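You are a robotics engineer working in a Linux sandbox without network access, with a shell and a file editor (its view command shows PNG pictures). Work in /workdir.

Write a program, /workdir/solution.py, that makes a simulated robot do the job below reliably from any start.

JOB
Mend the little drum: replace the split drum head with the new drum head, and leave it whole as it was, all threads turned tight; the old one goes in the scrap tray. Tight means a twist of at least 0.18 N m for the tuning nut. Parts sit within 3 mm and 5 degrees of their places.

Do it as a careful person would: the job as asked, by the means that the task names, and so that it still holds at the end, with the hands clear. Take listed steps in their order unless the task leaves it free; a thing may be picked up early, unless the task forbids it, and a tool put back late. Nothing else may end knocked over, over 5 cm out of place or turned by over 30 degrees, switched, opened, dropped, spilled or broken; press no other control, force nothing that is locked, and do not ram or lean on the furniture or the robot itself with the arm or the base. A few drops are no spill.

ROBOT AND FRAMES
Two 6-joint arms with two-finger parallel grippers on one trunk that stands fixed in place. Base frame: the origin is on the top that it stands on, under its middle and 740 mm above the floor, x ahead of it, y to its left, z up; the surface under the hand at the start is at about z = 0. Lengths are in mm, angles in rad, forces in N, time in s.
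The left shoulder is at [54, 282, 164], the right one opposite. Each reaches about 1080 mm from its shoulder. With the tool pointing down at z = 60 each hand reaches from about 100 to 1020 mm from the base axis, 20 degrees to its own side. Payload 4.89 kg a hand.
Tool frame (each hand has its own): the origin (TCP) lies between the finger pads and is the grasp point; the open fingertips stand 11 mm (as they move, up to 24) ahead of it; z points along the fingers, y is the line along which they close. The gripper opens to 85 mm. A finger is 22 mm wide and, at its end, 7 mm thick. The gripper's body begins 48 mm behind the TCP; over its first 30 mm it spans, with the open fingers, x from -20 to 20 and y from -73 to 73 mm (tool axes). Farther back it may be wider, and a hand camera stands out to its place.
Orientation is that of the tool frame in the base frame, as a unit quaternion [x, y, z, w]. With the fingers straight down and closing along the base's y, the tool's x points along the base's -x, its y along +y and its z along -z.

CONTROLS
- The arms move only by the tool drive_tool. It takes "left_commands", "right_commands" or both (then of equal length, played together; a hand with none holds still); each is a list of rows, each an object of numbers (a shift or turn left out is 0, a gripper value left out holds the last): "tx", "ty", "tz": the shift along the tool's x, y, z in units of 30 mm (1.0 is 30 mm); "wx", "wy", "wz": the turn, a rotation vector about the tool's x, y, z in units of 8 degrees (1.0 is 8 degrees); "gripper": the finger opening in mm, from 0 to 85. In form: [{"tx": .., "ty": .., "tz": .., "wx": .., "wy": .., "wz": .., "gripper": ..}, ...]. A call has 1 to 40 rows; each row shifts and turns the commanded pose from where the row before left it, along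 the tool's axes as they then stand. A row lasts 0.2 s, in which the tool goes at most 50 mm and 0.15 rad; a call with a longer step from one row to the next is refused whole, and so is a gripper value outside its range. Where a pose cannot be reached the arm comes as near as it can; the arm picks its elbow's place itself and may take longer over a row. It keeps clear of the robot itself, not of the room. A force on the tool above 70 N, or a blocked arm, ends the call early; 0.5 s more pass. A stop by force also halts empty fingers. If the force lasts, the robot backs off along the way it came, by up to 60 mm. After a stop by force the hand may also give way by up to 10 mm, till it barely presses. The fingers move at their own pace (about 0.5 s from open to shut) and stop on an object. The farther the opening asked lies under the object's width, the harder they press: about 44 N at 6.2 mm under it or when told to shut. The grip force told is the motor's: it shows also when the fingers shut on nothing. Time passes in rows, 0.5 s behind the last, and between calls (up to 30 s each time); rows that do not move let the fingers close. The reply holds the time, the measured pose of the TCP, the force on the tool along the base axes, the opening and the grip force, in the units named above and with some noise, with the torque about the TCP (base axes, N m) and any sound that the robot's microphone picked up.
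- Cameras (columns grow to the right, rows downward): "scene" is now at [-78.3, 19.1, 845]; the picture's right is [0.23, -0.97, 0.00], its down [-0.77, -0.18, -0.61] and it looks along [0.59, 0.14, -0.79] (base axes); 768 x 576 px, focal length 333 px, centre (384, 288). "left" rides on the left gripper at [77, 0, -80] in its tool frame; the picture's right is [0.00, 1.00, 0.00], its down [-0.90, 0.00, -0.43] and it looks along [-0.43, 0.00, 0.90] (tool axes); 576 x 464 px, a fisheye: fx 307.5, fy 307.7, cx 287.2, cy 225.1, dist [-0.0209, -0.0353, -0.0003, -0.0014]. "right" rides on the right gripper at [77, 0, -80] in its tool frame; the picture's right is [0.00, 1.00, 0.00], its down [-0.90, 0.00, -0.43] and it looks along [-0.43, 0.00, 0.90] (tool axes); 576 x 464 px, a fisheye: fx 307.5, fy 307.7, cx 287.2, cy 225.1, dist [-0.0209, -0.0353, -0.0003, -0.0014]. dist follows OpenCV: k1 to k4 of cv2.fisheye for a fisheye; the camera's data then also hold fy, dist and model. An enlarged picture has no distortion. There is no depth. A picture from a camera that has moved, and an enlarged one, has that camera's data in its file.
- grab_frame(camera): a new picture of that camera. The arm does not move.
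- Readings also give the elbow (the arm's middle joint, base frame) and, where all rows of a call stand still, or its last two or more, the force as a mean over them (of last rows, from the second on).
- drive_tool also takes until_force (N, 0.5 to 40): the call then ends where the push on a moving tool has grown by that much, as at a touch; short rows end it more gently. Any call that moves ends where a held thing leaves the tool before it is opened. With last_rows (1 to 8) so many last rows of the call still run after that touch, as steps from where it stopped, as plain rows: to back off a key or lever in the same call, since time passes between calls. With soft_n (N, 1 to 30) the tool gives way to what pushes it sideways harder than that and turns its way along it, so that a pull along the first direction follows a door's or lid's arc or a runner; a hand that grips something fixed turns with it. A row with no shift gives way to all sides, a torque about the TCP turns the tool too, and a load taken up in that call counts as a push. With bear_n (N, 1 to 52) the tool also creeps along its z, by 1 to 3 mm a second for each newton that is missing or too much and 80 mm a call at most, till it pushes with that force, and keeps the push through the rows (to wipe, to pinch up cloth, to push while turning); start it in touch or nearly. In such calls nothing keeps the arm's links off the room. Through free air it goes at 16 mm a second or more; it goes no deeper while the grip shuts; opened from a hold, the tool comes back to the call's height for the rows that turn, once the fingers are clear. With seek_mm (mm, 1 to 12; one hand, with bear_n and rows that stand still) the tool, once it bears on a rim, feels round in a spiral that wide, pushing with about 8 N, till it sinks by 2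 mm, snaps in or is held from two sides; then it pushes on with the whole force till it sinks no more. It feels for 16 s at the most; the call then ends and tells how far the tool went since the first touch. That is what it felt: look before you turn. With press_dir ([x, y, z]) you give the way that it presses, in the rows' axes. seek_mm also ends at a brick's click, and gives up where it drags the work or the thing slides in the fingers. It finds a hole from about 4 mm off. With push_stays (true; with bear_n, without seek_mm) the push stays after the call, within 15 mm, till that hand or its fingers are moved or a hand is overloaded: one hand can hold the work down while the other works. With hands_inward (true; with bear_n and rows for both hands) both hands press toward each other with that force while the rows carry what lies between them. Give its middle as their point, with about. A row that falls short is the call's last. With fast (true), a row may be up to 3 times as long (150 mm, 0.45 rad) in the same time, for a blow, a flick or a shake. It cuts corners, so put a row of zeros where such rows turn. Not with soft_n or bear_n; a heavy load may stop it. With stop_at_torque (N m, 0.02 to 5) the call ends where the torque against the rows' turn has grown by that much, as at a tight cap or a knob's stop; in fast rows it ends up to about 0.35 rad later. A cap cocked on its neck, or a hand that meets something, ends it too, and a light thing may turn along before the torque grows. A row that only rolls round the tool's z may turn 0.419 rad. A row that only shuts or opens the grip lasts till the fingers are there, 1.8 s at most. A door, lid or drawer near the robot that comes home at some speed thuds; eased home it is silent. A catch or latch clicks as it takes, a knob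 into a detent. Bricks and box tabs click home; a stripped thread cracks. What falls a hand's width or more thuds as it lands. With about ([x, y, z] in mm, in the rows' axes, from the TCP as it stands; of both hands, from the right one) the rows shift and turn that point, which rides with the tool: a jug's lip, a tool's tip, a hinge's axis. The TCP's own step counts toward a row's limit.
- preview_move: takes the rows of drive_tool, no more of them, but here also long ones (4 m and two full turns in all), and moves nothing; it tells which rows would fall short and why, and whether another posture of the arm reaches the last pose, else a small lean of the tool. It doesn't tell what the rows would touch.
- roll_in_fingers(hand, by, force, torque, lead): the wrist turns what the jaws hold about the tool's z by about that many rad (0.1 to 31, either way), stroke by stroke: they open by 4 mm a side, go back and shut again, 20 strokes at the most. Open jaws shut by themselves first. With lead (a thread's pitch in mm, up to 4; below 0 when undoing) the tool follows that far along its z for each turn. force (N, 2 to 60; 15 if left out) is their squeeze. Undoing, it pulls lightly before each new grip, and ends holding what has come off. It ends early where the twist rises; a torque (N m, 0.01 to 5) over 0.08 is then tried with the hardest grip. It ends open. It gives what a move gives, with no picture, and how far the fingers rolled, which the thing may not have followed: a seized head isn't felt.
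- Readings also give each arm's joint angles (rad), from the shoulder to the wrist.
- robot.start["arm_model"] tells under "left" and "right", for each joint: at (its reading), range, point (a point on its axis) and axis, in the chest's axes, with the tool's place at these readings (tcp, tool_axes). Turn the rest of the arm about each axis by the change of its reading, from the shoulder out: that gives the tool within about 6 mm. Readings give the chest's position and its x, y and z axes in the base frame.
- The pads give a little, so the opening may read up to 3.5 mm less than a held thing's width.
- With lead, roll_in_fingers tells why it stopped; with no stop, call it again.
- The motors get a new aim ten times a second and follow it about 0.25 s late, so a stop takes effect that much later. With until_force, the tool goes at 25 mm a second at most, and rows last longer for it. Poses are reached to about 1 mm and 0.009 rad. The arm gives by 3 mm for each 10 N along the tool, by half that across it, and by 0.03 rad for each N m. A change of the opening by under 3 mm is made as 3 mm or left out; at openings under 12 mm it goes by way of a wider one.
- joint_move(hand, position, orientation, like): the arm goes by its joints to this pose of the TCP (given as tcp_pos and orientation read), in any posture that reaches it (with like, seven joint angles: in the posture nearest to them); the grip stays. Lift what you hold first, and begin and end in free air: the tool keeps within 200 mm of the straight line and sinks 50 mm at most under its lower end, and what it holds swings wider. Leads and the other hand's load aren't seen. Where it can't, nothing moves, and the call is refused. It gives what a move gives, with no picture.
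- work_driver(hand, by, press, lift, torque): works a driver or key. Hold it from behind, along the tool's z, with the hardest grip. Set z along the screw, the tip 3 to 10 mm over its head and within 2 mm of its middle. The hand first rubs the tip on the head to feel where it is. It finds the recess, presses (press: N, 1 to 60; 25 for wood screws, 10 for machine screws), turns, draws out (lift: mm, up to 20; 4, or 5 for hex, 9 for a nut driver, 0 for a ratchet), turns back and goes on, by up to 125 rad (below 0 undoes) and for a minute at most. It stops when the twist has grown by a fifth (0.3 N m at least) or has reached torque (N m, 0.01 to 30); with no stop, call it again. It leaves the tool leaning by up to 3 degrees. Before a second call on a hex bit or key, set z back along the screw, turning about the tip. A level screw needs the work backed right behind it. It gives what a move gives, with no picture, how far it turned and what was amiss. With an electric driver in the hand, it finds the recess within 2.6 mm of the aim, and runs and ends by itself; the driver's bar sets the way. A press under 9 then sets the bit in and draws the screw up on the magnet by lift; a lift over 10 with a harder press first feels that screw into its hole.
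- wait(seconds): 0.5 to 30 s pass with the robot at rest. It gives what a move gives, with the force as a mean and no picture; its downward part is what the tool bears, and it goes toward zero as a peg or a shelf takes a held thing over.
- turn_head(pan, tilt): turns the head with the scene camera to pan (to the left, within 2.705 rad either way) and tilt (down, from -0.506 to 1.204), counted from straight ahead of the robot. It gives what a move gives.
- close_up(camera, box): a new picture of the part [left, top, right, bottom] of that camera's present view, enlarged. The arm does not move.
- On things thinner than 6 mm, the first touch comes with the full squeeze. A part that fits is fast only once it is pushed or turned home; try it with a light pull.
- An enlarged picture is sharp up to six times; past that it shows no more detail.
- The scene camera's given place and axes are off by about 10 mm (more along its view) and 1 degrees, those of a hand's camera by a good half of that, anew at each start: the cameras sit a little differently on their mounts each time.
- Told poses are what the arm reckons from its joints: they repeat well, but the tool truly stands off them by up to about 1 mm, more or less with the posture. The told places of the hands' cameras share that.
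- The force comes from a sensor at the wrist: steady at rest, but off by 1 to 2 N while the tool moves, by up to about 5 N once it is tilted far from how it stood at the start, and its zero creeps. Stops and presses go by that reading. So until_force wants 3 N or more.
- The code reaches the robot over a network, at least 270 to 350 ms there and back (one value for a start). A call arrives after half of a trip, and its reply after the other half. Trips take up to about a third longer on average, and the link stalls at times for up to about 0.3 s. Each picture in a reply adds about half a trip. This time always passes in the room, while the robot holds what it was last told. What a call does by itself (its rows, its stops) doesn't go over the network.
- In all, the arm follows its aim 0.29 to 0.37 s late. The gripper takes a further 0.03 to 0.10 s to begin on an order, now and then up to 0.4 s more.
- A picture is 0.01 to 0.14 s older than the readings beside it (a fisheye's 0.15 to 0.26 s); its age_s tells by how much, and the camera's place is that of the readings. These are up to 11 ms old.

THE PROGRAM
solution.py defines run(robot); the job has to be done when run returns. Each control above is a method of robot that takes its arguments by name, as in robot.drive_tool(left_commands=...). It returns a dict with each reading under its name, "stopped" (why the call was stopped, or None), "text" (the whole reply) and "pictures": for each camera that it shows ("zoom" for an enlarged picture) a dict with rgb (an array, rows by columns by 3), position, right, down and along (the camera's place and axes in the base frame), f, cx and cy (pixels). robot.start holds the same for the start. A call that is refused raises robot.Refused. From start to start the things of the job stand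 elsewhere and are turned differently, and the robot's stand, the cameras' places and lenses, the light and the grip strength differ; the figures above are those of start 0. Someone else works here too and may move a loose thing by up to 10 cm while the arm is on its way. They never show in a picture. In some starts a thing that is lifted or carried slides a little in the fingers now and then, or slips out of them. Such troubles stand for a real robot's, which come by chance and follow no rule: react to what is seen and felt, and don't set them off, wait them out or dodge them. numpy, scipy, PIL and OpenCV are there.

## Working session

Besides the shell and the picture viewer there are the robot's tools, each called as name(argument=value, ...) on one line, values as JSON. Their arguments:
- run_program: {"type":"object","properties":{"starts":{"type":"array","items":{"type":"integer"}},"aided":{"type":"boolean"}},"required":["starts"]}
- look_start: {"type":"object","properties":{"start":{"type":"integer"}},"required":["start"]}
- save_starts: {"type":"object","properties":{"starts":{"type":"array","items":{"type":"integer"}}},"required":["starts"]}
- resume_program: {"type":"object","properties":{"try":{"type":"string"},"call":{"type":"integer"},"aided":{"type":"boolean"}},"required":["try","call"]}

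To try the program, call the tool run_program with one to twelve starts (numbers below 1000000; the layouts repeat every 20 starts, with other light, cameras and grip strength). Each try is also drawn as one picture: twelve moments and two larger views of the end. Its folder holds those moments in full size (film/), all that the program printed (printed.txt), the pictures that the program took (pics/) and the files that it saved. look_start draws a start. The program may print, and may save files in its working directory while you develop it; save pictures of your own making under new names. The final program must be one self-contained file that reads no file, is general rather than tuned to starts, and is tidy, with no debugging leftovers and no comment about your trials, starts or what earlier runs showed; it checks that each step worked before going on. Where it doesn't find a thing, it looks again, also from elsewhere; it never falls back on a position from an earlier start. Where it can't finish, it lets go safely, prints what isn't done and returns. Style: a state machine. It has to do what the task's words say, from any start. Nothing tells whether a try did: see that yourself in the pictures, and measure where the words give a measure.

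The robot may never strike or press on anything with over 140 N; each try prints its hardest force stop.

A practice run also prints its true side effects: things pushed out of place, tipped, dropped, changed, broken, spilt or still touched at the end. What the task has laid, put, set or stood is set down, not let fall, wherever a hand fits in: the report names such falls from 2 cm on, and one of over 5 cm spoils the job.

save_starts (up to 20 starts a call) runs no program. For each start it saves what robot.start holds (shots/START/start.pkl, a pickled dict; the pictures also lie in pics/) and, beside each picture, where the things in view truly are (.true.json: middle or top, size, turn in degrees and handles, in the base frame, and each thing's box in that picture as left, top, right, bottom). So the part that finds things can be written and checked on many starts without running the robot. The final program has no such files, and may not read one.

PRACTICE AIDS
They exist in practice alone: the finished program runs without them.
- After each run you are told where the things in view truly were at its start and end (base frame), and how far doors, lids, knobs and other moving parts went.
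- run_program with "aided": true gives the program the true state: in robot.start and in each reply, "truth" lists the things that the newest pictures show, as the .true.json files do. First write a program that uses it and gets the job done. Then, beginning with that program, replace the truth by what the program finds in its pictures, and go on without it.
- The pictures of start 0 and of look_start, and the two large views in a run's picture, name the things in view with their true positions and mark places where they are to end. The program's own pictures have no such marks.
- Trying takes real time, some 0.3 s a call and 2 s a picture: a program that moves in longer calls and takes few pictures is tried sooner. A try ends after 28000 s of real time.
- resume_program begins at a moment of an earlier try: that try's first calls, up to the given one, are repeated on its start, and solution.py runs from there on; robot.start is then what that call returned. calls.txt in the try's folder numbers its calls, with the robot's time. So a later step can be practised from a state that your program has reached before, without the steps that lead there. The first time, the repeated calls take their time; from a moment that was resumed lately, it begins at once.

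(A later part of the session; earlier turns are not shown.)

```bash
cd /workdir; sed -n '/##### nuts_off 28/,/##### old_head_out/p' runs/016_start0/log.txt | cut -c1-250 | sed -e 's/  */ /g' | awk 'NR<32 || /hoop_off|take|lower|shift|setback|put_back|release|plan|rest/' | head -120
```

```text
##### nuts_off 28
30 t=39.3 look>hover>travel n=10 l [423.6 51.1 318.9 0. ] F=[0.2, 0.2, 0.2] M=[-0.01, 0.04, 0.01] w=85.2 
31 close_up 
 = locate [array([385.66, 51.86, 115.75]), 0.0, '']
 = see_hoop_on_drum [np.float64(-0.25), {0: array([486.58, 80.3 , 127. ]), 1: array([310.29, 124.96, 127. ]), 2: array([359.71, -49.9 , 127. ])}, {0: array([486.58, 80.3 , 127. ]), 1: array([310.29, 124.96, 127. ]), 2: array([359.71, -49.9 ,
 = sweep [np.float64(-3.3), np.float64(2.46)]
33 t=46.8 unscrew>come_down>travel n=26 l [486.3 79.5 164.8 -3.3] F=[-0.1, 0.4, 1.0] M=[-0.05, -0.02, 0.01] w=40.4 
34 t=48.0 unscrew>come_down>settle n=1 l [487. 80.4 165.5 -3.3] F=[0.0, -0.1, 0.3] M=[0.02, -0.01, 0.01] w=40.4 
35 t=49.3 unscrew>come_down>settle n=1 l [486.9 80.3 165.5 -3.3] F=[-0.1, -0.2, 0.5] M=[0.03, -0.01, 0.0] w=40.4 
36 t=51.3 nuts_off>unscrew>come_down n=5 l [486. 79.8 141.1 -3.31] F=[-0.1, -0.1, 1.0] M=[0.01, -0.02, 0.01] w=40.4 
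37 t=53.5 nuts_off>unscrew>grip n=2 l [486.3 80.2 141.1 -3.3] F=[0.0, 0.1, 0.9] M=[-0.09, 0.01, 0.22] w=24.4 
38 t=57.5 nuts_off>unscrew n=15 l [486.3 80.3 142.2 2.45] F=[-0.8, 0.1, 0.2] M=[0.02, -0.1, -0.02] w=24.1 
39 t=65.7 nuts_off>unscrew n=32 l [486.4 80.4 143.4 2.46] F=[0.0, -0.2, 0.1] M=[0.04, -0.03, -0.02] w=25.6 
40 t=73.9 nuts_off>unscrew n=32 l [486.3 80.3 144. 2.46] F=[0.1, 0.4, 0.4] M=[-0.02, 0.01, -0.03] w=25.6 
41 t=82.1 nuts_off>unscrew n=32 l [486.2 80.3 145.6 2.46] F=[-0.7, 0.9, 0.7] M=[-0.01, -0.1, -0.03] w=24.1 
42 t=90.4 nuts_off>unscrew n=32 l [486.2 80.1 146. 2.45] F=[-3.0, -0.1, 1.0] M=[-0.07, 0.14, -0.04] w=24.1 
43 t=98.8 nuts_off>unscrew n=32 l [487.3 79.8 146.7 2.45] F=[-0.5, 0.0, 0.3] M=[0.02, -0.03, -0.02] w=25.6 
44 t=106.9 nuts_off>unscrew n=32 l [486.6 80.6 148.1 2.45] F=[0.0, 0.3, -0.1] M=[-0.01, 0.02, 0.0] w=26.0 
45 t=109.5 nuts_off>unscrew>pulls_off n=8 l [486.6 80.5 163.8 2.45] F=[0.1, 0.1, -0.4] M=[-0.02, 0.02, -0.01] w=26.0 
47 t=115.3 set_down>put>travel n=22 l [459.6 240.2 57.2 0. ] F=[0.1, -0.1, 0.2] M=[0.0, 0.02, 0.02] w=26.0 
48 t=117.7 park_nut>set_down>put n=8 l [459.5 240. 42.9 0.01] F=[0.2, 0.0, 1.0] M=[0.03, -0.01, 0.02] w=26.0 stopped in row 8 (left hand): the force on the tool changed by as much as was asked; the commanded pose now li 
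49 t=119.2 put>leave>grip n=2 l [459.5 240. 42.9 0.01] F=[0.1, 0.2, 0.3] M=[-0.03, 0.01, 0.02] w=45.6 
50 t=120.5 set_down>put>leave n=1 l [459.5 240. 88.6 0. ] F=[0.0, -0.2, -0.1] M=[0.03, -0.01, -0.01] w=45.6 
##### nuts_off 50
52 t=123.7 look>hover>travel n=9 l [422.4 50.6 317.6 -0. ] F=[-0.3, 0.3, 0.5] M=[-0.04, -0.04, 0.01] w=85.2 
53 close_up drum hoo[399, 56, 106]y-74t0 tuning n[459, 240, 14]y-85t0 tuning n[311, 125, 113]y-74t0 tuning n[360, -50, 113]y-74t0 split dr[386, 52, 95]y-74t0
 = locate [array([386.34, 51.78, 115.65]), 0.0, '']
 = see_hoop_on_drum [np.float64(-0.35), {0: array([487.47, 80.04, 127. ]), 1: array([311.06, 125. , 127. ]), 2: array([360.21, -49.91, 127. ])}, {1: array([311.06, 125. , 127. ]), 2: array([360.21, -49.91, 127. ])}]
 = sweep [np.float64(-3.39), np.float64(2.37)]
55 t=131.6 unscrew>come_down>travel n=27 l [311.2 125.3 165.8 -3.4] F=[-0.1, -0.2, 1.0] M=[0.02, -0.02, 0.02] w=40.0 
56 t=132.8 unscrew>come_down>settle n=1 l [311.1 125.3 166. -3.39] F=[0.1, -0.2, 0.7] M=[0.03, 0.01, 0.03] w=40.0 
##### hoop_off 96
 = plan [0.0, array([386.17, 51.56, 96. , 1.85]), array([215. , -70. , 0. , 1.57])]
103 t=301.6 hoop_off>carry>take n=16 l [356.9 151.8 156.6 -1.29] F=[-0.1, -0.4, 0.6] M=[0.07, -0.01, 0.03] w=40.0 | r [414.5 -48.7 157.2 1.85] F=[0.0, 0.3, 1.3] M=[-0.05, 0.01, 0.03] w=40.0 
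104 t=304.0 hoop_off>carry>take n=7 l [357.3 151.7 121.8 -1.29] F=[0.0, -0.5, 0.6] M=[0.08, 0.0, 0.03] w=40.0 | r [415.1 -48.5 122.9 1.85] F=[-0.2, 0.3, 0.6] M=[-0.05, -0.04, 0.02] w=40.0 
105 t=305.2 carry>take>settle n=1 l [357.1 152.3 122.9 -1.29] F=[-0.2, -0.5, 0.8] M=[0.07, -0.02, 0.03] w=40.0 | r [415.2 -48.4 123. 1.85] F=[-0.3, 0.5, 0.8] M=[-0.07, -0.04, 0.01] w=40.0 
106 t=307.2 hoop_off>carry>take n=5 l [359. 143.5 122.3 -1.29] F=[-1.7, 6.6, 1.2] M=[0.08, 0.03, 0.1] w=40.0 | r [413.2 -41.5 122.3 1.85] F=[1.9, -6.9, 1.0] M=[0.0, 0.0, -0.06] w=40.0 
107 t=308.6 hoop_off>carry>take n=1 l [358.9 143.4 122.4 -1.29] F=[-2.5, 11.2, 2.4] M=[0.1, 0.04, 0.12] w=40.0 | r [413.3 -41.5 122.3 1.85] F=[2.2, -10.7, 2.0] M=[-0.03, -0.03, -0.04] w=40.0 
108 t=309.8 carry>take>shift n=1 l [358.5 143.2 125. -1.29] F=[-2.6, 10.4, -1.2] M=[0.14, -0.02, 0.11] w=40.0 | r [413.3 -41.4 125. 1.85] F=[2.0, -10.6, -0.7] M=[-0.06, -0.04, 0.02] w=40.0 
109 t=311.0 carry>take>shift n=1 l [358.7 143.6 133.2 -1.29] F=[-3.2, 11.7, -1.5] M=[0.19, 0.0, 0.11] w=40.0 | r [412.8 -41.2 132.5 1.85] F=[2.8, -12.1, -1.2] M=[-0.06, -0.02, 0.0] w=40.0 
110 t=312.2 carry>take>shift n=1 l [358.6 143.4 145. -1.29] F=[-3.3, 10.0, -1.9] M=[0.22, -0.02, 0.03] w=40.0 | r [412.9 -41.5 144.4 1.85] F=[2.8, -10.5, -1.0] M=[-0.07, -0.03, -0.02] w=40.0 
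111 t=313.6 carry>take>shift n=2 l [359.3 143.5 174.7 -1.29] F=[-3.1, 10.2, -1.6] M=[0.18, 0.08, -0.03] w=40.0 | r [413. -41.5 174.6 1.85] F=[2.8, -10.2, -1.0] M=[-0.11, -0.09, -0.06] w=40.0 
112 t=314.8 take>tend>shift n=1 l [358.6 143.5 177. -1.29] F=[-3.5, 11.8, -1.9] M=[0.23, 0.04, 0.02] w=40.0 | r [412.8 -41.4 176.7 1.85] F=[3.3, -11.8, -0.8] M=[-0.14, -0.04, 0.01] w=40.0 
113 t=317.8 carry>lower>shift n=10 l [214. 26.1 176.8 -1.57] F=[0.3, 11.2, -1.3] M=[0.19, -0.02, 0.13] w=40.0 | r [ 215.2 -166.4 175.4 1.58] F=[0.2, -11.1, -0.7] M=[-0.1, 0.11, -0.03] w=40.0 
114 t=320.2 carry>lower>shift n=7 l [214.1 26.1 36.7 -1.57] F=[-0.6, 13.0, 5.4] M=[-0.03, 0.01, -0.02] w=40.4 | r [ 215.9 -166.6 36.8 1.57] F=[1.1, -12.5, 6.2] M=[-0.15, -0.03, -0.11] w=40.0 
115 t=321.4 lower>tend>shift n=1 l [214.6 26.1 34.3 -1.57] F=[-1.9, 11.9, 5.1] M=[0.03, 0.03, -0.03] w=40.4 | r [ 215.9 -166.9 33.8 1.57] F=[1.3, -11.5, 6.2] M=[-0.08, -0.14, -0.24] w=40.4 
116 t=322.6 carry>lower>shift n=1 l [214.2 26.1 31.9 -1.57] F=[-0.4, 12.7, 5.3] M=[-0.05, -0.03, 0.01] w=40.4 | r [ 215.8 -166.8 31. 1.57] F=[1.6, -11.3, 6.3] M=[-0.02, -0.12, -0.24] w=40.4 
117 t=323.7 carry>lower>shift n=1 l [214.4 26.2 28.7 -1.57] F=[-1.1, 11.8, 4.8] M=[-0.03, 0.05, -0.03] w=40.4 | r [ 215.9 -166.9 27.6 1.57] F=[0.2, -12.0, 6.3] M=[0.0, -0.08, -0.06] w=40.4 
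118 t=324.9 carry>lower>shift n=1 l [213.9 26.1 25.1 -1.57] F=[-1.8, 11.7, 4.4] M=[-0.14, -0.01, -0.17] w=40.4 | r [ 215.9 -166.9 24.4 1.57] F=[-0.7, -13.2, 5.3] M=[0.13, -0.1, -0.05] w=40.0 
119 t=326.2 carry>lower>shift n=1 l [214.1 26.3 22.6 -1.57] F=[-1.5, 12.0, 4.7] M=[-0.19, -0.05, -0.03] w=40.4 | r [ 215.8 -166.7 22.5 1.57] F=[0.8, -12.7, 10.0] M=[0.03, 0.03, -0.03] w=40.4 
!!!!! setback the ring finds nothing to rest on
120 t=328.6 let_go>put_back>shift n=7 l [214. 26.8 174.7 -1.58] F=[-1.8, 11.4, -0.8] M=[0.02, -0.08, -0.16] w=40.0 | r [ 215.1 -166.2 173. 1.57] F=[1.1, -11.6, -1.6] M=[-0.02, -0.01, -0.08] w=40.0 
121 t=331.6 put_back>lower>shift n=10 l [358.6 144.5 174.4 -1.3] F=[-6.2, 13.6, -0.5] M=[-0.1, -0.18, -0.2] w=40.0 | r [412.6 -40.9 173.8 1.85] F=[5.5, -13.4, -1.2] M=[-0.01, 0.03, -0.08] w=40.0 
122 t=333.0 put_back>lower>shift n=2 l [358.1 144.1 146.4 -1.29] F=[-4.8, 12.0, -0.3] M=[0.0, -0.09, -0.15] w=40.0 | r [412.6 -41. 146.3 1.85] F=[4.7, -12.2, -0.5] M=[-0.02, 0.06, 0.03] w=40.0 
123 t=334.2 lower>tend>shift n=1 l [359.2 144. 148.1 -1.29] F=[-6.0, 14.1, -0.4] M=[-0.09, -0.14, -0.19] w=40.0 | r [413.4 -41.2 147.9 1.85] F=[5.4, -13.6, -1.6] M=[-0.08, 0.03, -0.05] w=40.0 
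124 t=335.4 put_back>lower>shift n=1 l [359. 144.3 145.4 -1.3] F=[-5.2, 12.4, -0.5] M=[-0.04, -0.05, -0.22] w=40.0 | r [413.4 -40.9 145. 1.85] F=[5.1, -12.2, -1.0] M=[-0.05, 0.04, -0.05] w=40.0 
125 t=336.6 put_back>lower>shift n=1 l [359.4 144.1 142.1 -1.29] F=[-5.4, 13.4, -0.1] M=[-0.09, -0.03, -0.22] w=40.0 | r [413.7 -41. 141.7 1.85] F=[5.6, -13.7, -0.7] M=[0.06, 0.04, -0.05] w=40.0 
126 t=337.9 put_back>lower>shift n=1 l [359.3 144.4 139.7 -1.3] F=[-5.7, 12.8, -0.3] M=[-0.11, -0.1, -0.23] w=40.0 | r [413.4 -41. 139.1 1.85] F=[5.5, -12.5, -0.9] M=[0.0, 0.07, -0.05] w=40.0 
127 t=339.0 put_back>lower>shift n=1 l [359.3 143.8 136.5 -1.3] F=[-5.9, 13.9, -0.4] M=[-0.09, -0.06, -0.23] w=40.0 | r [413.4 -41.4 135.2 1.85] F=[5.5, -13.6, -1.1] M=[0.03, 0.01, -0.03] w=40.0 
128 t=340.2 put_back>lower>shift n=1 l [358.8 143.7 133.8 -1.29] F=[-4.9, 12.6, 0.5] M=[-0.07, 0.0, -0.16] w=40.0 | r [413.5 -41.2 133. 1.85] F=[4.4, -12.3, -0.8] M=[0.02, 0.04, 0.02] w=40.0 
129 t=341.4 put_back>lower>shift n=1 l [358.9 144. 130.6 -1.29] F=[-4.7, 12.1, -0.5] M=[-0.06, -0.05, -0.14] w=40.0 | r [413.5 -40.9 129.4 1.85] F=[4.2, -12.0, -0.8] M=[0.0, 0.01, 0.06] w=40.0 
130 t=342.6 put_back>lower>shift n=1 l [358.9 144. 127.3 -1.3] F=[-6.0, 14.6, 0.7] M=[-0.12, -0.04, -0.17] w=40.0 | r [413. -41.3 127.4 1.85] F=[4.6, -13.8, -1.6] M=[0.01, 0.0, 0.0] w=40.0 
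131 t=343.8 put_back>lower>shift n=1 l [359.1 144.3 125. -1.29] F=[-5.1, 12.4, 0.0] M=[-0.04, 0.0, -0.16] w=40.0 | r [413.6 -40.7 123.9 1.85] F=[4.1, -12.3, -0.8] M=[-0.07, 0.06, 0.04] w=40.0 
132 t=345.1 put_back>lower>shift n=1 l [359. 144.3 121.3 -1.29] F=[-5.3, 12.2, 0.3] M=[-0.11, -0.01, -0.13] w=40.0 | r [413.5 -40.6 120.8 1.85] F=[5.1, -12.8, -0.5] M=[0.02, 0.09, 0.04] w=40.0 
133 t=346.2 put_back>lower>shift n=1 l [359.1 144. 119. -1.29] F=[-5.2, 13.9, -0.4] M=[-0.1, 0.0, -0.17] w=40.0 | r [413.7 -41.2 117.5 1.85] F=[3.9, -14.1, -0.5] M=[0.06, 0.0, 0.08] w=40.0 
134 t=347.8 let_go>put_back>release n=3 l [358.5 147.8 122. -1.29] F=[0.0, -0.1, 0.2] M=[0.02, -0.01, 0.02] w=40.0 | r [414.2 -44.2 121.4 1.85] F=[-0.1, 0.1, 0.3] M=[-0.02, 0.0, -0.01] w=40.0 
135 t=349.4 let_go>put_back>release n=3 l [358.5 147.8 148.6 -1.29] F=[-0.2, 0.0, 0.2] M=[0.0, -0.02, 0.01] w=40.0 | r [414.2 -45.1 148.7 1.85] F=[0.1, 0.1, 0.0] M=[-0.04, -0.01, 0.02] w=40.0 
136 t=350.5 let_go>put_back>release n=1 l [356.9 152. 176.5 -1.29] F=[0.1, -0.1, -0.3] M=[0.02, 0.03, 0.01] w=40.0 | r [414.9 -48.6 176.1 1.85] F=[0.0, -0.3, 0.3] M=[0.03, 0.01, 0.0] w=40.0 
139 t=357.3 _lg2>let_go>rest n=15 l [401.4 329.9 360.4 0. ] F=[-0.1, -0.6, 0.3] M=[0.07, -0.01, 0.02] w=46.0 | r [ 417.8 -561.1 359.1 -0. ] F=[-0.4, 0.8, 0.3] M=[-0.13, -0.05, 0.01] w=40.0 
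##### hoop_off 139
 = plan [0.0, array([387. , 51.39, 96. , 1.85]), array([215. , -70. , 0. , 1.57])]
146 t=366.9 hoop_off>carry>take n=16 l [359.1 152.8 156. -1.29] F=[-0.5, 0.0, 0.8] M=[0.0, -0.06, 0.05] w=40.0 | r [416.9 -49.2 155.2 1.85] F=[-0.3, 0.6, 0.8] M=[-0.11, -0.02, 0.01] w=40.0 
147 t=368.1 carry>take>settle n=1 l [358.6 151.4 157.2 -1.29] F=[0.1, 0.0, 0.6] M=[0.01, 0.03, 0.04] w=40.0 | r [416.8 -49.2 156.1 1.85] F=[-0.3, 0.2, 0.8] M=[-0.04, -0.03, 0.0] w=40.0 
148 t=370.5 hoop_off>carry>take n=7 l [357.1 151.8 123.1 -1.28] F=[-0.3, -0.2, 0.9] M=[0.03, -0.03, 0.04] w=40.0 | r [415.7 -48.1 122.9 1.85] F=[-0.4, -0.1, 1.2] M=[0.01, -0.04, 0.01] w=40.0 
149 t=371.9 carry>take>settle n=1 l [358.2 152.1 122.8 -1.29] F=[-0.8, -0.7, 1.0] M=[0.11, -0.1, 0.04] w=40.0 | r [415.9 -49.2 122.9 1.85] F=[-0.3, 0.3, 1.0] M=[-0.04, -0.03, 0.02] w=40.0 
150 t=373.9 hoop_off>carry>take n=5 l [360.1 144. 122.4 -1.29] F=[-1.9, 8.6, 2.3] M=[0.06, -0.02, 0.0] w=40.0 | r [414.2 -41.2 121.5 1.85] F=[0.7, -8.0, 1.1] M=[-0.07, -0.06, 0.17] w=40.0 
151 t=375.1 hoop_off>carry>take n=1 l [360.1 143.9 122.5 -1.29] F=[-3.4, 14.9, 3.4] M=[0.07, -0.01, -0.01] w=40.0 | r [414.3 -41. 121.6 1.85] F=[2.3, -13.5, 2.2] M=[-0.18, -0.04, 0.26] w=40.0 
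152 t=376.3 carry>take>shift n=1 l [359.9 143.6 124.9 -1.29] F=[-3.8, 13.1, -0.8] M=[0.22, -0.06, -0.03] w=40.0 | r [413.3 -41.4 124.6 1.85] F=[3.0, -13.5, -1.0] M=[-0.21, -0.04, 0.19] w=40.0 
153 t=377.5 carry>take>shift n=1 l [359.8 143.3 133.1 -1.29] F=[-3.6, 13.4, -0.7] M=[0.19, -0.02, -0.05] w=40.0 | r [413.4 -41.6 132.3 1.85] F=[3.2, -13.8, -1.8] M=[-0.16, -0.04, 0.21] w=40.0 
154 t=378.7 carry>take>shift n=1 l [359.4 143.8 144.9 -1.29] F=[-3.3, 13.3, -0.5] M=[0.01, 0.0, 0.04] w=40.0 | r [413.4 -41.2 144.8 1.85] F=[3.7, -12.5, -2.0] M=[-0.23, 0.05, 0.08] w=40.0 
155 t=380.0 carry>take>shift n=2 l [360.2 143.4 174.4 -1.29] F=[-3.5, 13.7, -1.0] M=[0.13, 0.06, -0.03] w=40.0 | r [413.9 -41.6 174.4 1.85] F=[3.6, -13.6, -1.8] M=[-0.22, -0.06, 0.14] w=40.0 
156 t=381.2 take>tend>shift n=1 l [360.5 144.1 176.9 -1.29] F=[-2.7, 11.4, -1.5] M=[0.19, 0.05, -0.01] w=40.0 | r [414.6 -40.9 175.8 1.85] F=[2.4, -11.5, -1.0] M=[-0.14, -0.08, 0.12] w=40.0 
157 t=384.1 carry>lower>shift n=10 l [214.9 27.8 177.1 -1.57] F=[0.2, 13.2, -1.6] M=[0.14, 0.02, -0.08] w=40.0 | r [ 215. -164.6 175.3 1.57] F=[0.0, -12.4, -0.7] M=[-0.17, 0.02, 0.18] w=40.0 
158 t=386.6 carry>lower>shift n=7 l [213.7 27.3 35.9 -1.57] F=[-0.5, 12.7, -0.7] M=[0.2, -0.09, -0.06] w=40.0 | r [ 214. -165.1 34.2 1.57] F=[0.2, -12.2, -0.4] M=[-0.19, 0.03, 0.11] w=40.0 
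159 t=387.7 lower>tend>shift n=1 l [215. 26. 34.1 -1.57] F=[-0.3, 13.1, -1.2] M=[0.2, -0.07, 0.0] w=40.0 | r [ 215.7 -166.2 33.3 1.57] F=[-1.1, -12.1, -0.3] M=[-0.27, -0.04, 0.17] w=40.0 
160 t=388.9 carry>lower>shift n=1 l [215.4 26.1 31.2 -1.57] F=[-0.8, 14.0, -1.1] M=[0.21, -0.09, -0.08] w=40.0 | r [ 215.8 -166.1 30.4 1.57] F=[-0.1, -14.2, 0.3] M=[-0.09, -0.02, 0.1] w=40.0 
161 t=390.1 carry>lower>shift n=1 l [215.2 26.1 28.6 -1.57] F=[-0.7, 13.1, -0.4] M=[0.15, -0.1, -0.06] w=40.0 | r [ 215.5 -166.3 27. 1.57] F=[-0.1, -12.3, 0.7] M=[-0.16, -0.11, 0.09] w=40.0 
162 t=391.3 carry>lower>shift n=1 l [215.2 25.7 26.5 -1.57] F=[0.0, 13.8, 2.7] M=[0.17, -0.06, -0.03] w=40.0 | r [ 215.9 -166.7 25.8 1.57] F=[-1.9, -13.1, 2.9] M=[-0.15, -0.09, 0.16] w=40.0 
163 t=392.9 hoop_off>carry>release n=3 l [215.7 29.3 29. -1.57] F=[-0.5, -0.6, 0.5] M=[0.09, -0.06, 0.03] w=40.0 | r [ 216.7 -169.3 27.7 1.57] F=[-0.3, 0.4, 0.4] M=[-0.08, -0.03, 0.0] w=40.0 
164 t=394.5 hoop_off>carry>release n=3 l [214.6 30. 56. -1.57] F=[-0.1, 0.0, -0.2] M=[0.0, 0.0, 0.01] w=40.0 | r [ 214.2 -171.1 55.8 1.57] F=[0.3, -0.1, -0.1] M=[0.0, 0.06, -0.03] w=40.0 
165 t=396.1 hoop_off>carry>release n=3 l [215.3 34.5 176.1 -1.57] F=[0.0, -0.7, 0.2] M=[0.11, 0.01, 0.01] w=40.0 | r [ 215.4 -174.5 176.2 1.57] F=[0.1, 0.1, 0.1] M=[-0.02, 0.01, -0.02] w=40.0 
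166 t=399.7 hoop_off>carry>rest n=13 l [215.4 34.7 215.1 -1.57] F=[-0.1, -0.3, -0.1] M=[0.04, 0.0, 0.02] w=40.0 | r [ 421.8 -559.5 359.9 -0. ] F=[-0.3, 0.2, 0.3] M=[-0.05, -0.05, 0.0] w=40.0 
```

```bash
cd /workdir; grep -n "close_up\|grab_frame" runs/016_start0/log.txt | cut -c1-220 | awk 'length>25'; ls runs/016_start0/film; sed -n '/##### new_head_on/,$p' runs/016_start0/log.txt | sed -e 's/  */ /g' | cut -c1-230 
```

```text
1:1 grab_frame new drum[251, 324, 37]y164t0 drum hoo[398, 56, 106]y-74t0 tuning n[486, 81, 113]y-74t0 tuning n[310, 125, 113]y-74t0 tuning n[359, -50, 113]y-74t0 split dr[385, 52, 95]y-74t0
49:53 close_up drum hoo[399, 56, 106]y-74t0 tuning n[459, 240, 14]y-85t0 tuning n[311, 125, 113]y-74t0 tuning n[360, -50, 113]y-74t0 split dr[386, 52, 95]y-74t0
72:75 close_up drum hoo[399, 55, 106]y-74t0 tuning n[220, -39, 14]y-158t0
94:96 close_up tuning n[460, 380, 14]y-68t0
143:142 close_up split dr[386, 51, 95]y-74t0
170:169 close_up drum hoo[229, -70, 10]y-90t0
204:206 close_up split dr[402, -229, 11]y-51t0
251:253 close_up new drum[381, 51, 95]y-163t0
00_0s.png
01_22s.png
02_47s.png
03_74s.png
04_107s.png
05_142s.png
06_184s.png
07_234s.png
08_302s.png
09_353s.png
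10_439s.png
11_529s.png
##### new_head_on 206
208 t=463.0 look>hover>travel n=8 l [420.3 52.4 304. 0. ] F=[-0.5, -0.6, 0.9] M=[0.09, -0.07, 0.02] w=84.8 
209 close_up 
 = locate [array([385.9 , 51.89, 99.7 ]), np.float64(0.28), '']
211 t=466.7 look>hover>travel n=9 l [309. 321.9 247.8 0. ] F=[0.1, -0.7, 0.4] M=[0.11, 0.0, 0.03] w=84.8 
212 close_up 
 = locate [array([251.4 , 324.22, 43.55]), 0.0, '']
 = plan [0.42, array([251.4 , 324.22, 30. , 1.27]), array([385.9 , 51.89, 88. , 1.85])]
216 t=473.8 new_head_on>carry>take n=21 l [288.5 425.2 80.7 -1.87] F=[-0.3, -1.7, 1.6] M=[0.16, -0.13, -0.11] w=20.0 | r [227.1 221.9 77.8 1.27] F=[1.1, 0.6, 1.0] M=[-0.11, 0.05, 0.05] w=20.0 
217 t=475.0 carry>take>settle n=1 l [288. 423.1 79.3 -1.88] F=[0.3, -1.0, 1.8] M=[0.08, -0.05, -0.06] w=20.0 | r [225.8 221.6 80.1 1.27] F=[1.4, 1.1, 0.2] M=[-0.16, 0.12, 0.03] w=20.0 
218 t=477.5 new_head_on>carry>take n=7 l [287.5 423. 45.9 -1.87] F=[-0.6, -1.9, 2.2] M=[0.17, -0.18, -0.12] w=20.0 | r [225. 221.4 45.3 1.27] F=[0.9, 0.6, 1.3] M=[-0.12, 0.0, 0.02] w=20.0 
219 t=479.4 new_head_on>carry>take n=5 l [285.2 415.3 46.2 -1.87] F=[0.9, 4.0, 1.9] M=[0.08, -0.1, -0.13] w=20.0 | r [228.4 231.1 45.9 1.28] F=[0.0, -5.1, 1.5] M=[-0.13, 0.08, 0.0] w=20.0 
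220 t=480.7 new_head_on>carry>take n=1 l [285.4 414.8 46.6 -1.87] F=[2.6, 8.2, 2.0] M=[0.13, -0.14, -0.15] w=20.4 | r [228.3 231.1 45.8 1.28] F=[-0.9, -9.2, 2.7] M=[-0.18, 0.08, 0.02] w=20.0 
221 t=482.0 carry>take>shift n=1 l [284.6 414.7 50. -1.87] F=[2.2, 7.8, 1.3] M=[0.15, -0.15, -0.16] w=20.4 | r [227.6 230.8 48.6 1.28] F=[-1.2, -8.2, -0.2] M=[-0.23, 0.15, 0.02] w=20.0 
222 t=483.2 carry>take>shift n=1 l [285.1 414.8 57.7 -1.87] F=[2.6, 6.8, 1.1] M=[0.29, -0.08, -0.2] w=20.4 | r [228.2 230.7 56.3 1.28] F=[-1.0, -7.9, -0.1] M=[-0.23, 0.16, 0.05] w=20.0 
223 t=484.4 carry>take>shift n=1 l [285.1 414.6 69.9 -1.87] F=[2.2, 8.6, 0.7] M=[0.24, -0.16, -0.19] w=20.4 | r [227.8 230.7 68.4 1.28] F=[-1.5, -8.9, -0.4] M=[-0.27, 0.15, 0.07] w=20.0 
224 t=486.4 carry>take>shift n=5 l [285. 414. 166.1 -1.87] F=[3.1, 7.2, 0.6] M=[0.31, -0.09, -0.08] w=20.0 | r [228.2 230.9 165.2 1.27] F=[-1.5, -7.9, -0.6] M=[-0.26, 0.14, 0.0] w=20.0 
225 t=487.5 take>tend>shift n=1 l [285. 414.5 166.1 -1.87] F=[3.2, 8.8, 0.7] M=[0.33, -0.1, -0.07] w=20.0 | r [228.4 231.4 165.6 1.27] F=[-2.7, -9.7, -0.8] M=[-0.27, 0.13, -0.02] w=20.0 
226 t=491.3 carry>lower>shift n=14 l [364. 146.2 164.4 -1.29] F=[-4.0, 9.7, 0.9] M=[0.27, -0.09, -0.01] w=20.0 | r [419.9 -38.1 165.6 1.85] F=[4.2, -9.7, 0.6] M=[-0.3, 0.01, -0.02] w=20.0 
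227 t=492.7 carry>lower>shift n=2 l [365.3 146.6 129.1 -1.3] F=[-1.4, 9.7, 2.5] M=[0.31, -0.14, -0.03] w=20.4 | r [420.4 -38.3 130.6 1.85] F=[6.4, -10.2, 1.4] M=[-0.27, -0.01, 0.03] w=20.0 
228 t=493.9 lower>tend>shift n=1 l [363.2 145.7 130.1 -1.29] F=[-2.9, 10.2, 1.3] M=[0.29, 0.02, -0.05] w=20.4 | r [417.6 -39.3 128.9 1.85] F=[4.6, -10.0, 0.5] M=[-0.31, 0.04, 0.02] w=20.0 
229 t=495.1 carry>lower>shift n=1 l [363.8 145.5 127.5 -1.29] F=[-4.1, 11.2, 2.2] M=[0.31, -0.05, -0.09] w=20.4 | r [417.4 -39.3 126.5 1.85] F=[5.0, -11.8, 1.5] M=[-0.3, -0.02, 0.01] w=20.0 
230 t=496.3 carry>lower>shift n=1 l [363.2 145.5 123.7 -1.29] F=[-4.0, 11.5, 1.9] M=[0.34, -0.05, -0.07] w=20.4 | r [417.8 -39.5 123.2 1.86] F=[4.6, -11.9, 1.1] M=[-0.32, 0.05, 0.05] w=20.0 
231 t=497.4 carry>lower>shift n=1 l [363.2 145.7 121. -1.29] F=[-3.9, 11.3, 2.5] M=[0.34, -0.07, -0.08] w=20.4 | r [417.5 -39.4 120.9 1.86] F=[5.4, -12.0, 1.6] M=[-0.31, 0.08, 0.07] w=20.0 
232 t=498.7 carry>lower>shift n=1 l [363.8 145.7 118.2 -1.3] F=[-4.1, 11.5, 2.2] M=[0.36, -0.04, -0.1] w=20.4 | r [417.7 -39.5 117.5 1.86] F=[4.5, -12.8, 1.8] M=[-0.25, 0.03, 0.03] w=20.0 
233 t=499.9 carry>lower>shift n=1 l [363.5 145.7 115.3 -1.29] F=[-4.5, 10.7, 2.5] M=[0.36, -0.08, -0.14] w=20.4 | r [417. -39.2 114.2 1.86] F=[4.3, -12.3, 1.5] M=[-0.28, 0.01, 0.04] w=20.0 
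234 t=501.1 carry>lower>shift n=1 l [363.2 145.4 112.6 -1.3] F=[-4.4, 11.0, 1.9] M=[0.36, -0.04, -0.11] w=20.4 | r [417.3 -39.8 112. 1.86] F=[4.7, -13.3, 1.7] M=[-0.22, 0.15, 0.03] w=20.0 
235 t=502.3 carry>lower>shift n=1 l [363.5 145.3 109.8 -1.3] F=[-5.0, 10.2, 3.1] M=[0.36, -0.1, -0.17] w=20.0 | r [417.3 -39.4 109.8 1.86] F=[3.6, -13.8, 4.8] M=[-0.19, 0.01, 0.04] w=20.0 
236 t=503.4 carry>lower>shift n=1 l [364. 145.7 115.1 -1.3] F=[-3.7, 11.0, 0.9] M=[0.32, -0.02, -0.14] w=20.0 | r [417.8 -39.1 114. 1.86] F=[4.7, -12.2, 0.0] M=[-0.19, 0.04, 0.04] w=20.0 
237 t=504.6 carry>lower>shift n=1 l [362.9 147.2 115.4 -1.3] F=[-4.1, 12.1, 1.1] M=[0.31, -0.05, -0.14] w=20.0 | r [416.8 -37.6 114.4 1.86] F=[4.8, -12.9, 0.1] M=[-0.24, 0.01, 0.06] w=20.0 
238 t=505.8 lower>tend>shift n=1 l [363.3 147.8 115.7 -1.3] F=[-3.5, 9.5, 0.9] M=[0.33, -0.07, -0.13] w=20.0 | r [417.2 -37.2 114.9 1.86] F=[4.3, -10.8, 0.1] M=[-0.18, 0.05, 0.03] w=20.0 
239 t=507.1 carry>lower>shift n=1 l [362.9 147.5 112.6 -1.3] F=[-2.8, 8.6, 1.4] M=[0.28, -0.04, -0.11] w=20.0 | r [417. -37.6 112.1 1.86] F=[4.3, -9.2, 0.6] M=[-0.22, 0.06, 0.04] w=20.0 
240 t=508.3 carry>lower>shift n=1 l [362.9 147.2 110.3 -1.3] F=[-4.1, 7.3, 3.0] M=[0.32, -0.05, -0.16] w=20.0 | r [417.4 -37.5 111.1 1.86] F=[3.0, -13.7, 7.3] M=[-0.21, 0.08, 0.1] w=20.0 
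241 t=509.5 carry>lower>shift n=1 l [363.7 147.6 115.5 -1.3] F=[-3.3, 9.2, 1.1] M=[0.3, -0.06, -0.15] w=20.0 | r [417.5 -37.6 114.7 1.86] F=[4.3, -10.3, 0.1] M=[-0.21, 0.03, 0.04] w=20.0 
242 t=510.7 carry>lower>shift n=1 l [362.4 146.2 115.7 -1.3] F=[-2.9, 8.3, 1.2] M=[0.31, 0.0, -0.17] w=20.0 | r [415.9 -39.1 115. 1.86] F=[4.5, -9.1, -0.1] M=[-0.26, 0.07, 0.05] w=20.0 
243 t=511.9 lower>tend>shift n=1 l [362.2 146. 115.3 -1.3] F=[-4.0, 11.5, 1.4] M=[0.32, -0.08, -0.14] w=20.0 | r [416.3 -39.1 114.5 1.86] F=[5.2, -12.1, 0.3] M=[-0.28, 0.05, 0.09] w=20.0 
244 t=513.1 carry>lower>shift n=1 l [362. 146.3 112.2 -1.29] F=[-3.2, 11.0, 1.3] M=[0.3, 0.01, -0.12] w=20.0 | r [416.7 -38.5 111.8 1.86] F=[4.4, -12.2, 0.6] M=[-0.18, -0.03, 0.07] w=20.0 
245 t=514.3 carry>lower>shift n=1 l [361.9 145.7 109.8 -1.3] F=[-3.5, 10.7, 2.1] M=[0.31, -0.1, -0.11] w=20.4 | r [416.5 -39.2 108.9 1.86] F=[4.3, -12.7, 2.5] M=[-0.2, -0.01, 0.07] w=20.0 
246 t=515.5 carry>lower>shift n=1 l [362.1 145.8 108. -1.3] F=[-5.7, 8.3, 6.9] M=[0.22, -0.06, -0.15] w=20.4 | r [417. -39.3 108.3 1.86] F=[5.6, -12.5, 8.1] M=[-0.2, 0.09, 0.08] w=20.0 
247 t=517.2 new_head_on>carry>release n=4 l [361.2 149.9 109. -1.3] F=[-0.4, -1.3, 1.3] M=[0.14, -0.11, -0.08] w=20.0 | r [417.3 -43.1 108.5 1.86] F=[1.0, 1.2, 0.9] M=[-0.15, 0.05, 0.02] w=20.0 
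248 t=518.8 new_head_on>carry>release n=3 l [361. 152.1 136.2 -1.29] F=[-0.1, -2.3, 1.1] M=[0.27, -0.06, -0.16] w=20.0 | r [416.6 -44.3 135.8 1.85] F=[1.4, 0.7, 0.1] M=[-0.11, 0.13, -0.01] w=20.0 
249 t=520.0 new_head_on>carry>release n=1 l [360.5 154.2 165.5 -1.3] F=[-0.4, -1.3, 1.1] M=[0.14, -0.1, -0.09] w=20.0 | r [418. -47.8 165.7 1.85] F=[1.2, 0.6, 0.6] M=[-0.08, 0.09, -0.02] w=20.0 
250 t=524.2 new_head_on>carry>rest n=16 l [360.2 154.2 214.5 -1.3] F=[-0.4, -1.4, 0.9] M=[0.17, -0.09, -0.1] w=20.0 | r [ 420.1 -560.6 358.7 0. ] F=[-0.3, 0.5, 0.1] M=[-0.09, -0.03, 0.0] w=20.0 
##### hoop_on 250
252 t=528.4 look>hover>travel n=12 l [423.4 51.8 305.4 0.01] F=[-0.7, -0.2, 0.2] M=[0.03, -0.08, 0.01] w=85.2 
253 close_up new drum[381, 51, 95]y-163t0
 = locate [array([378.85, 50.85, 107. ]), np.float64(0.29), '']
!!!!! setback the new head does not sit on the shell
```

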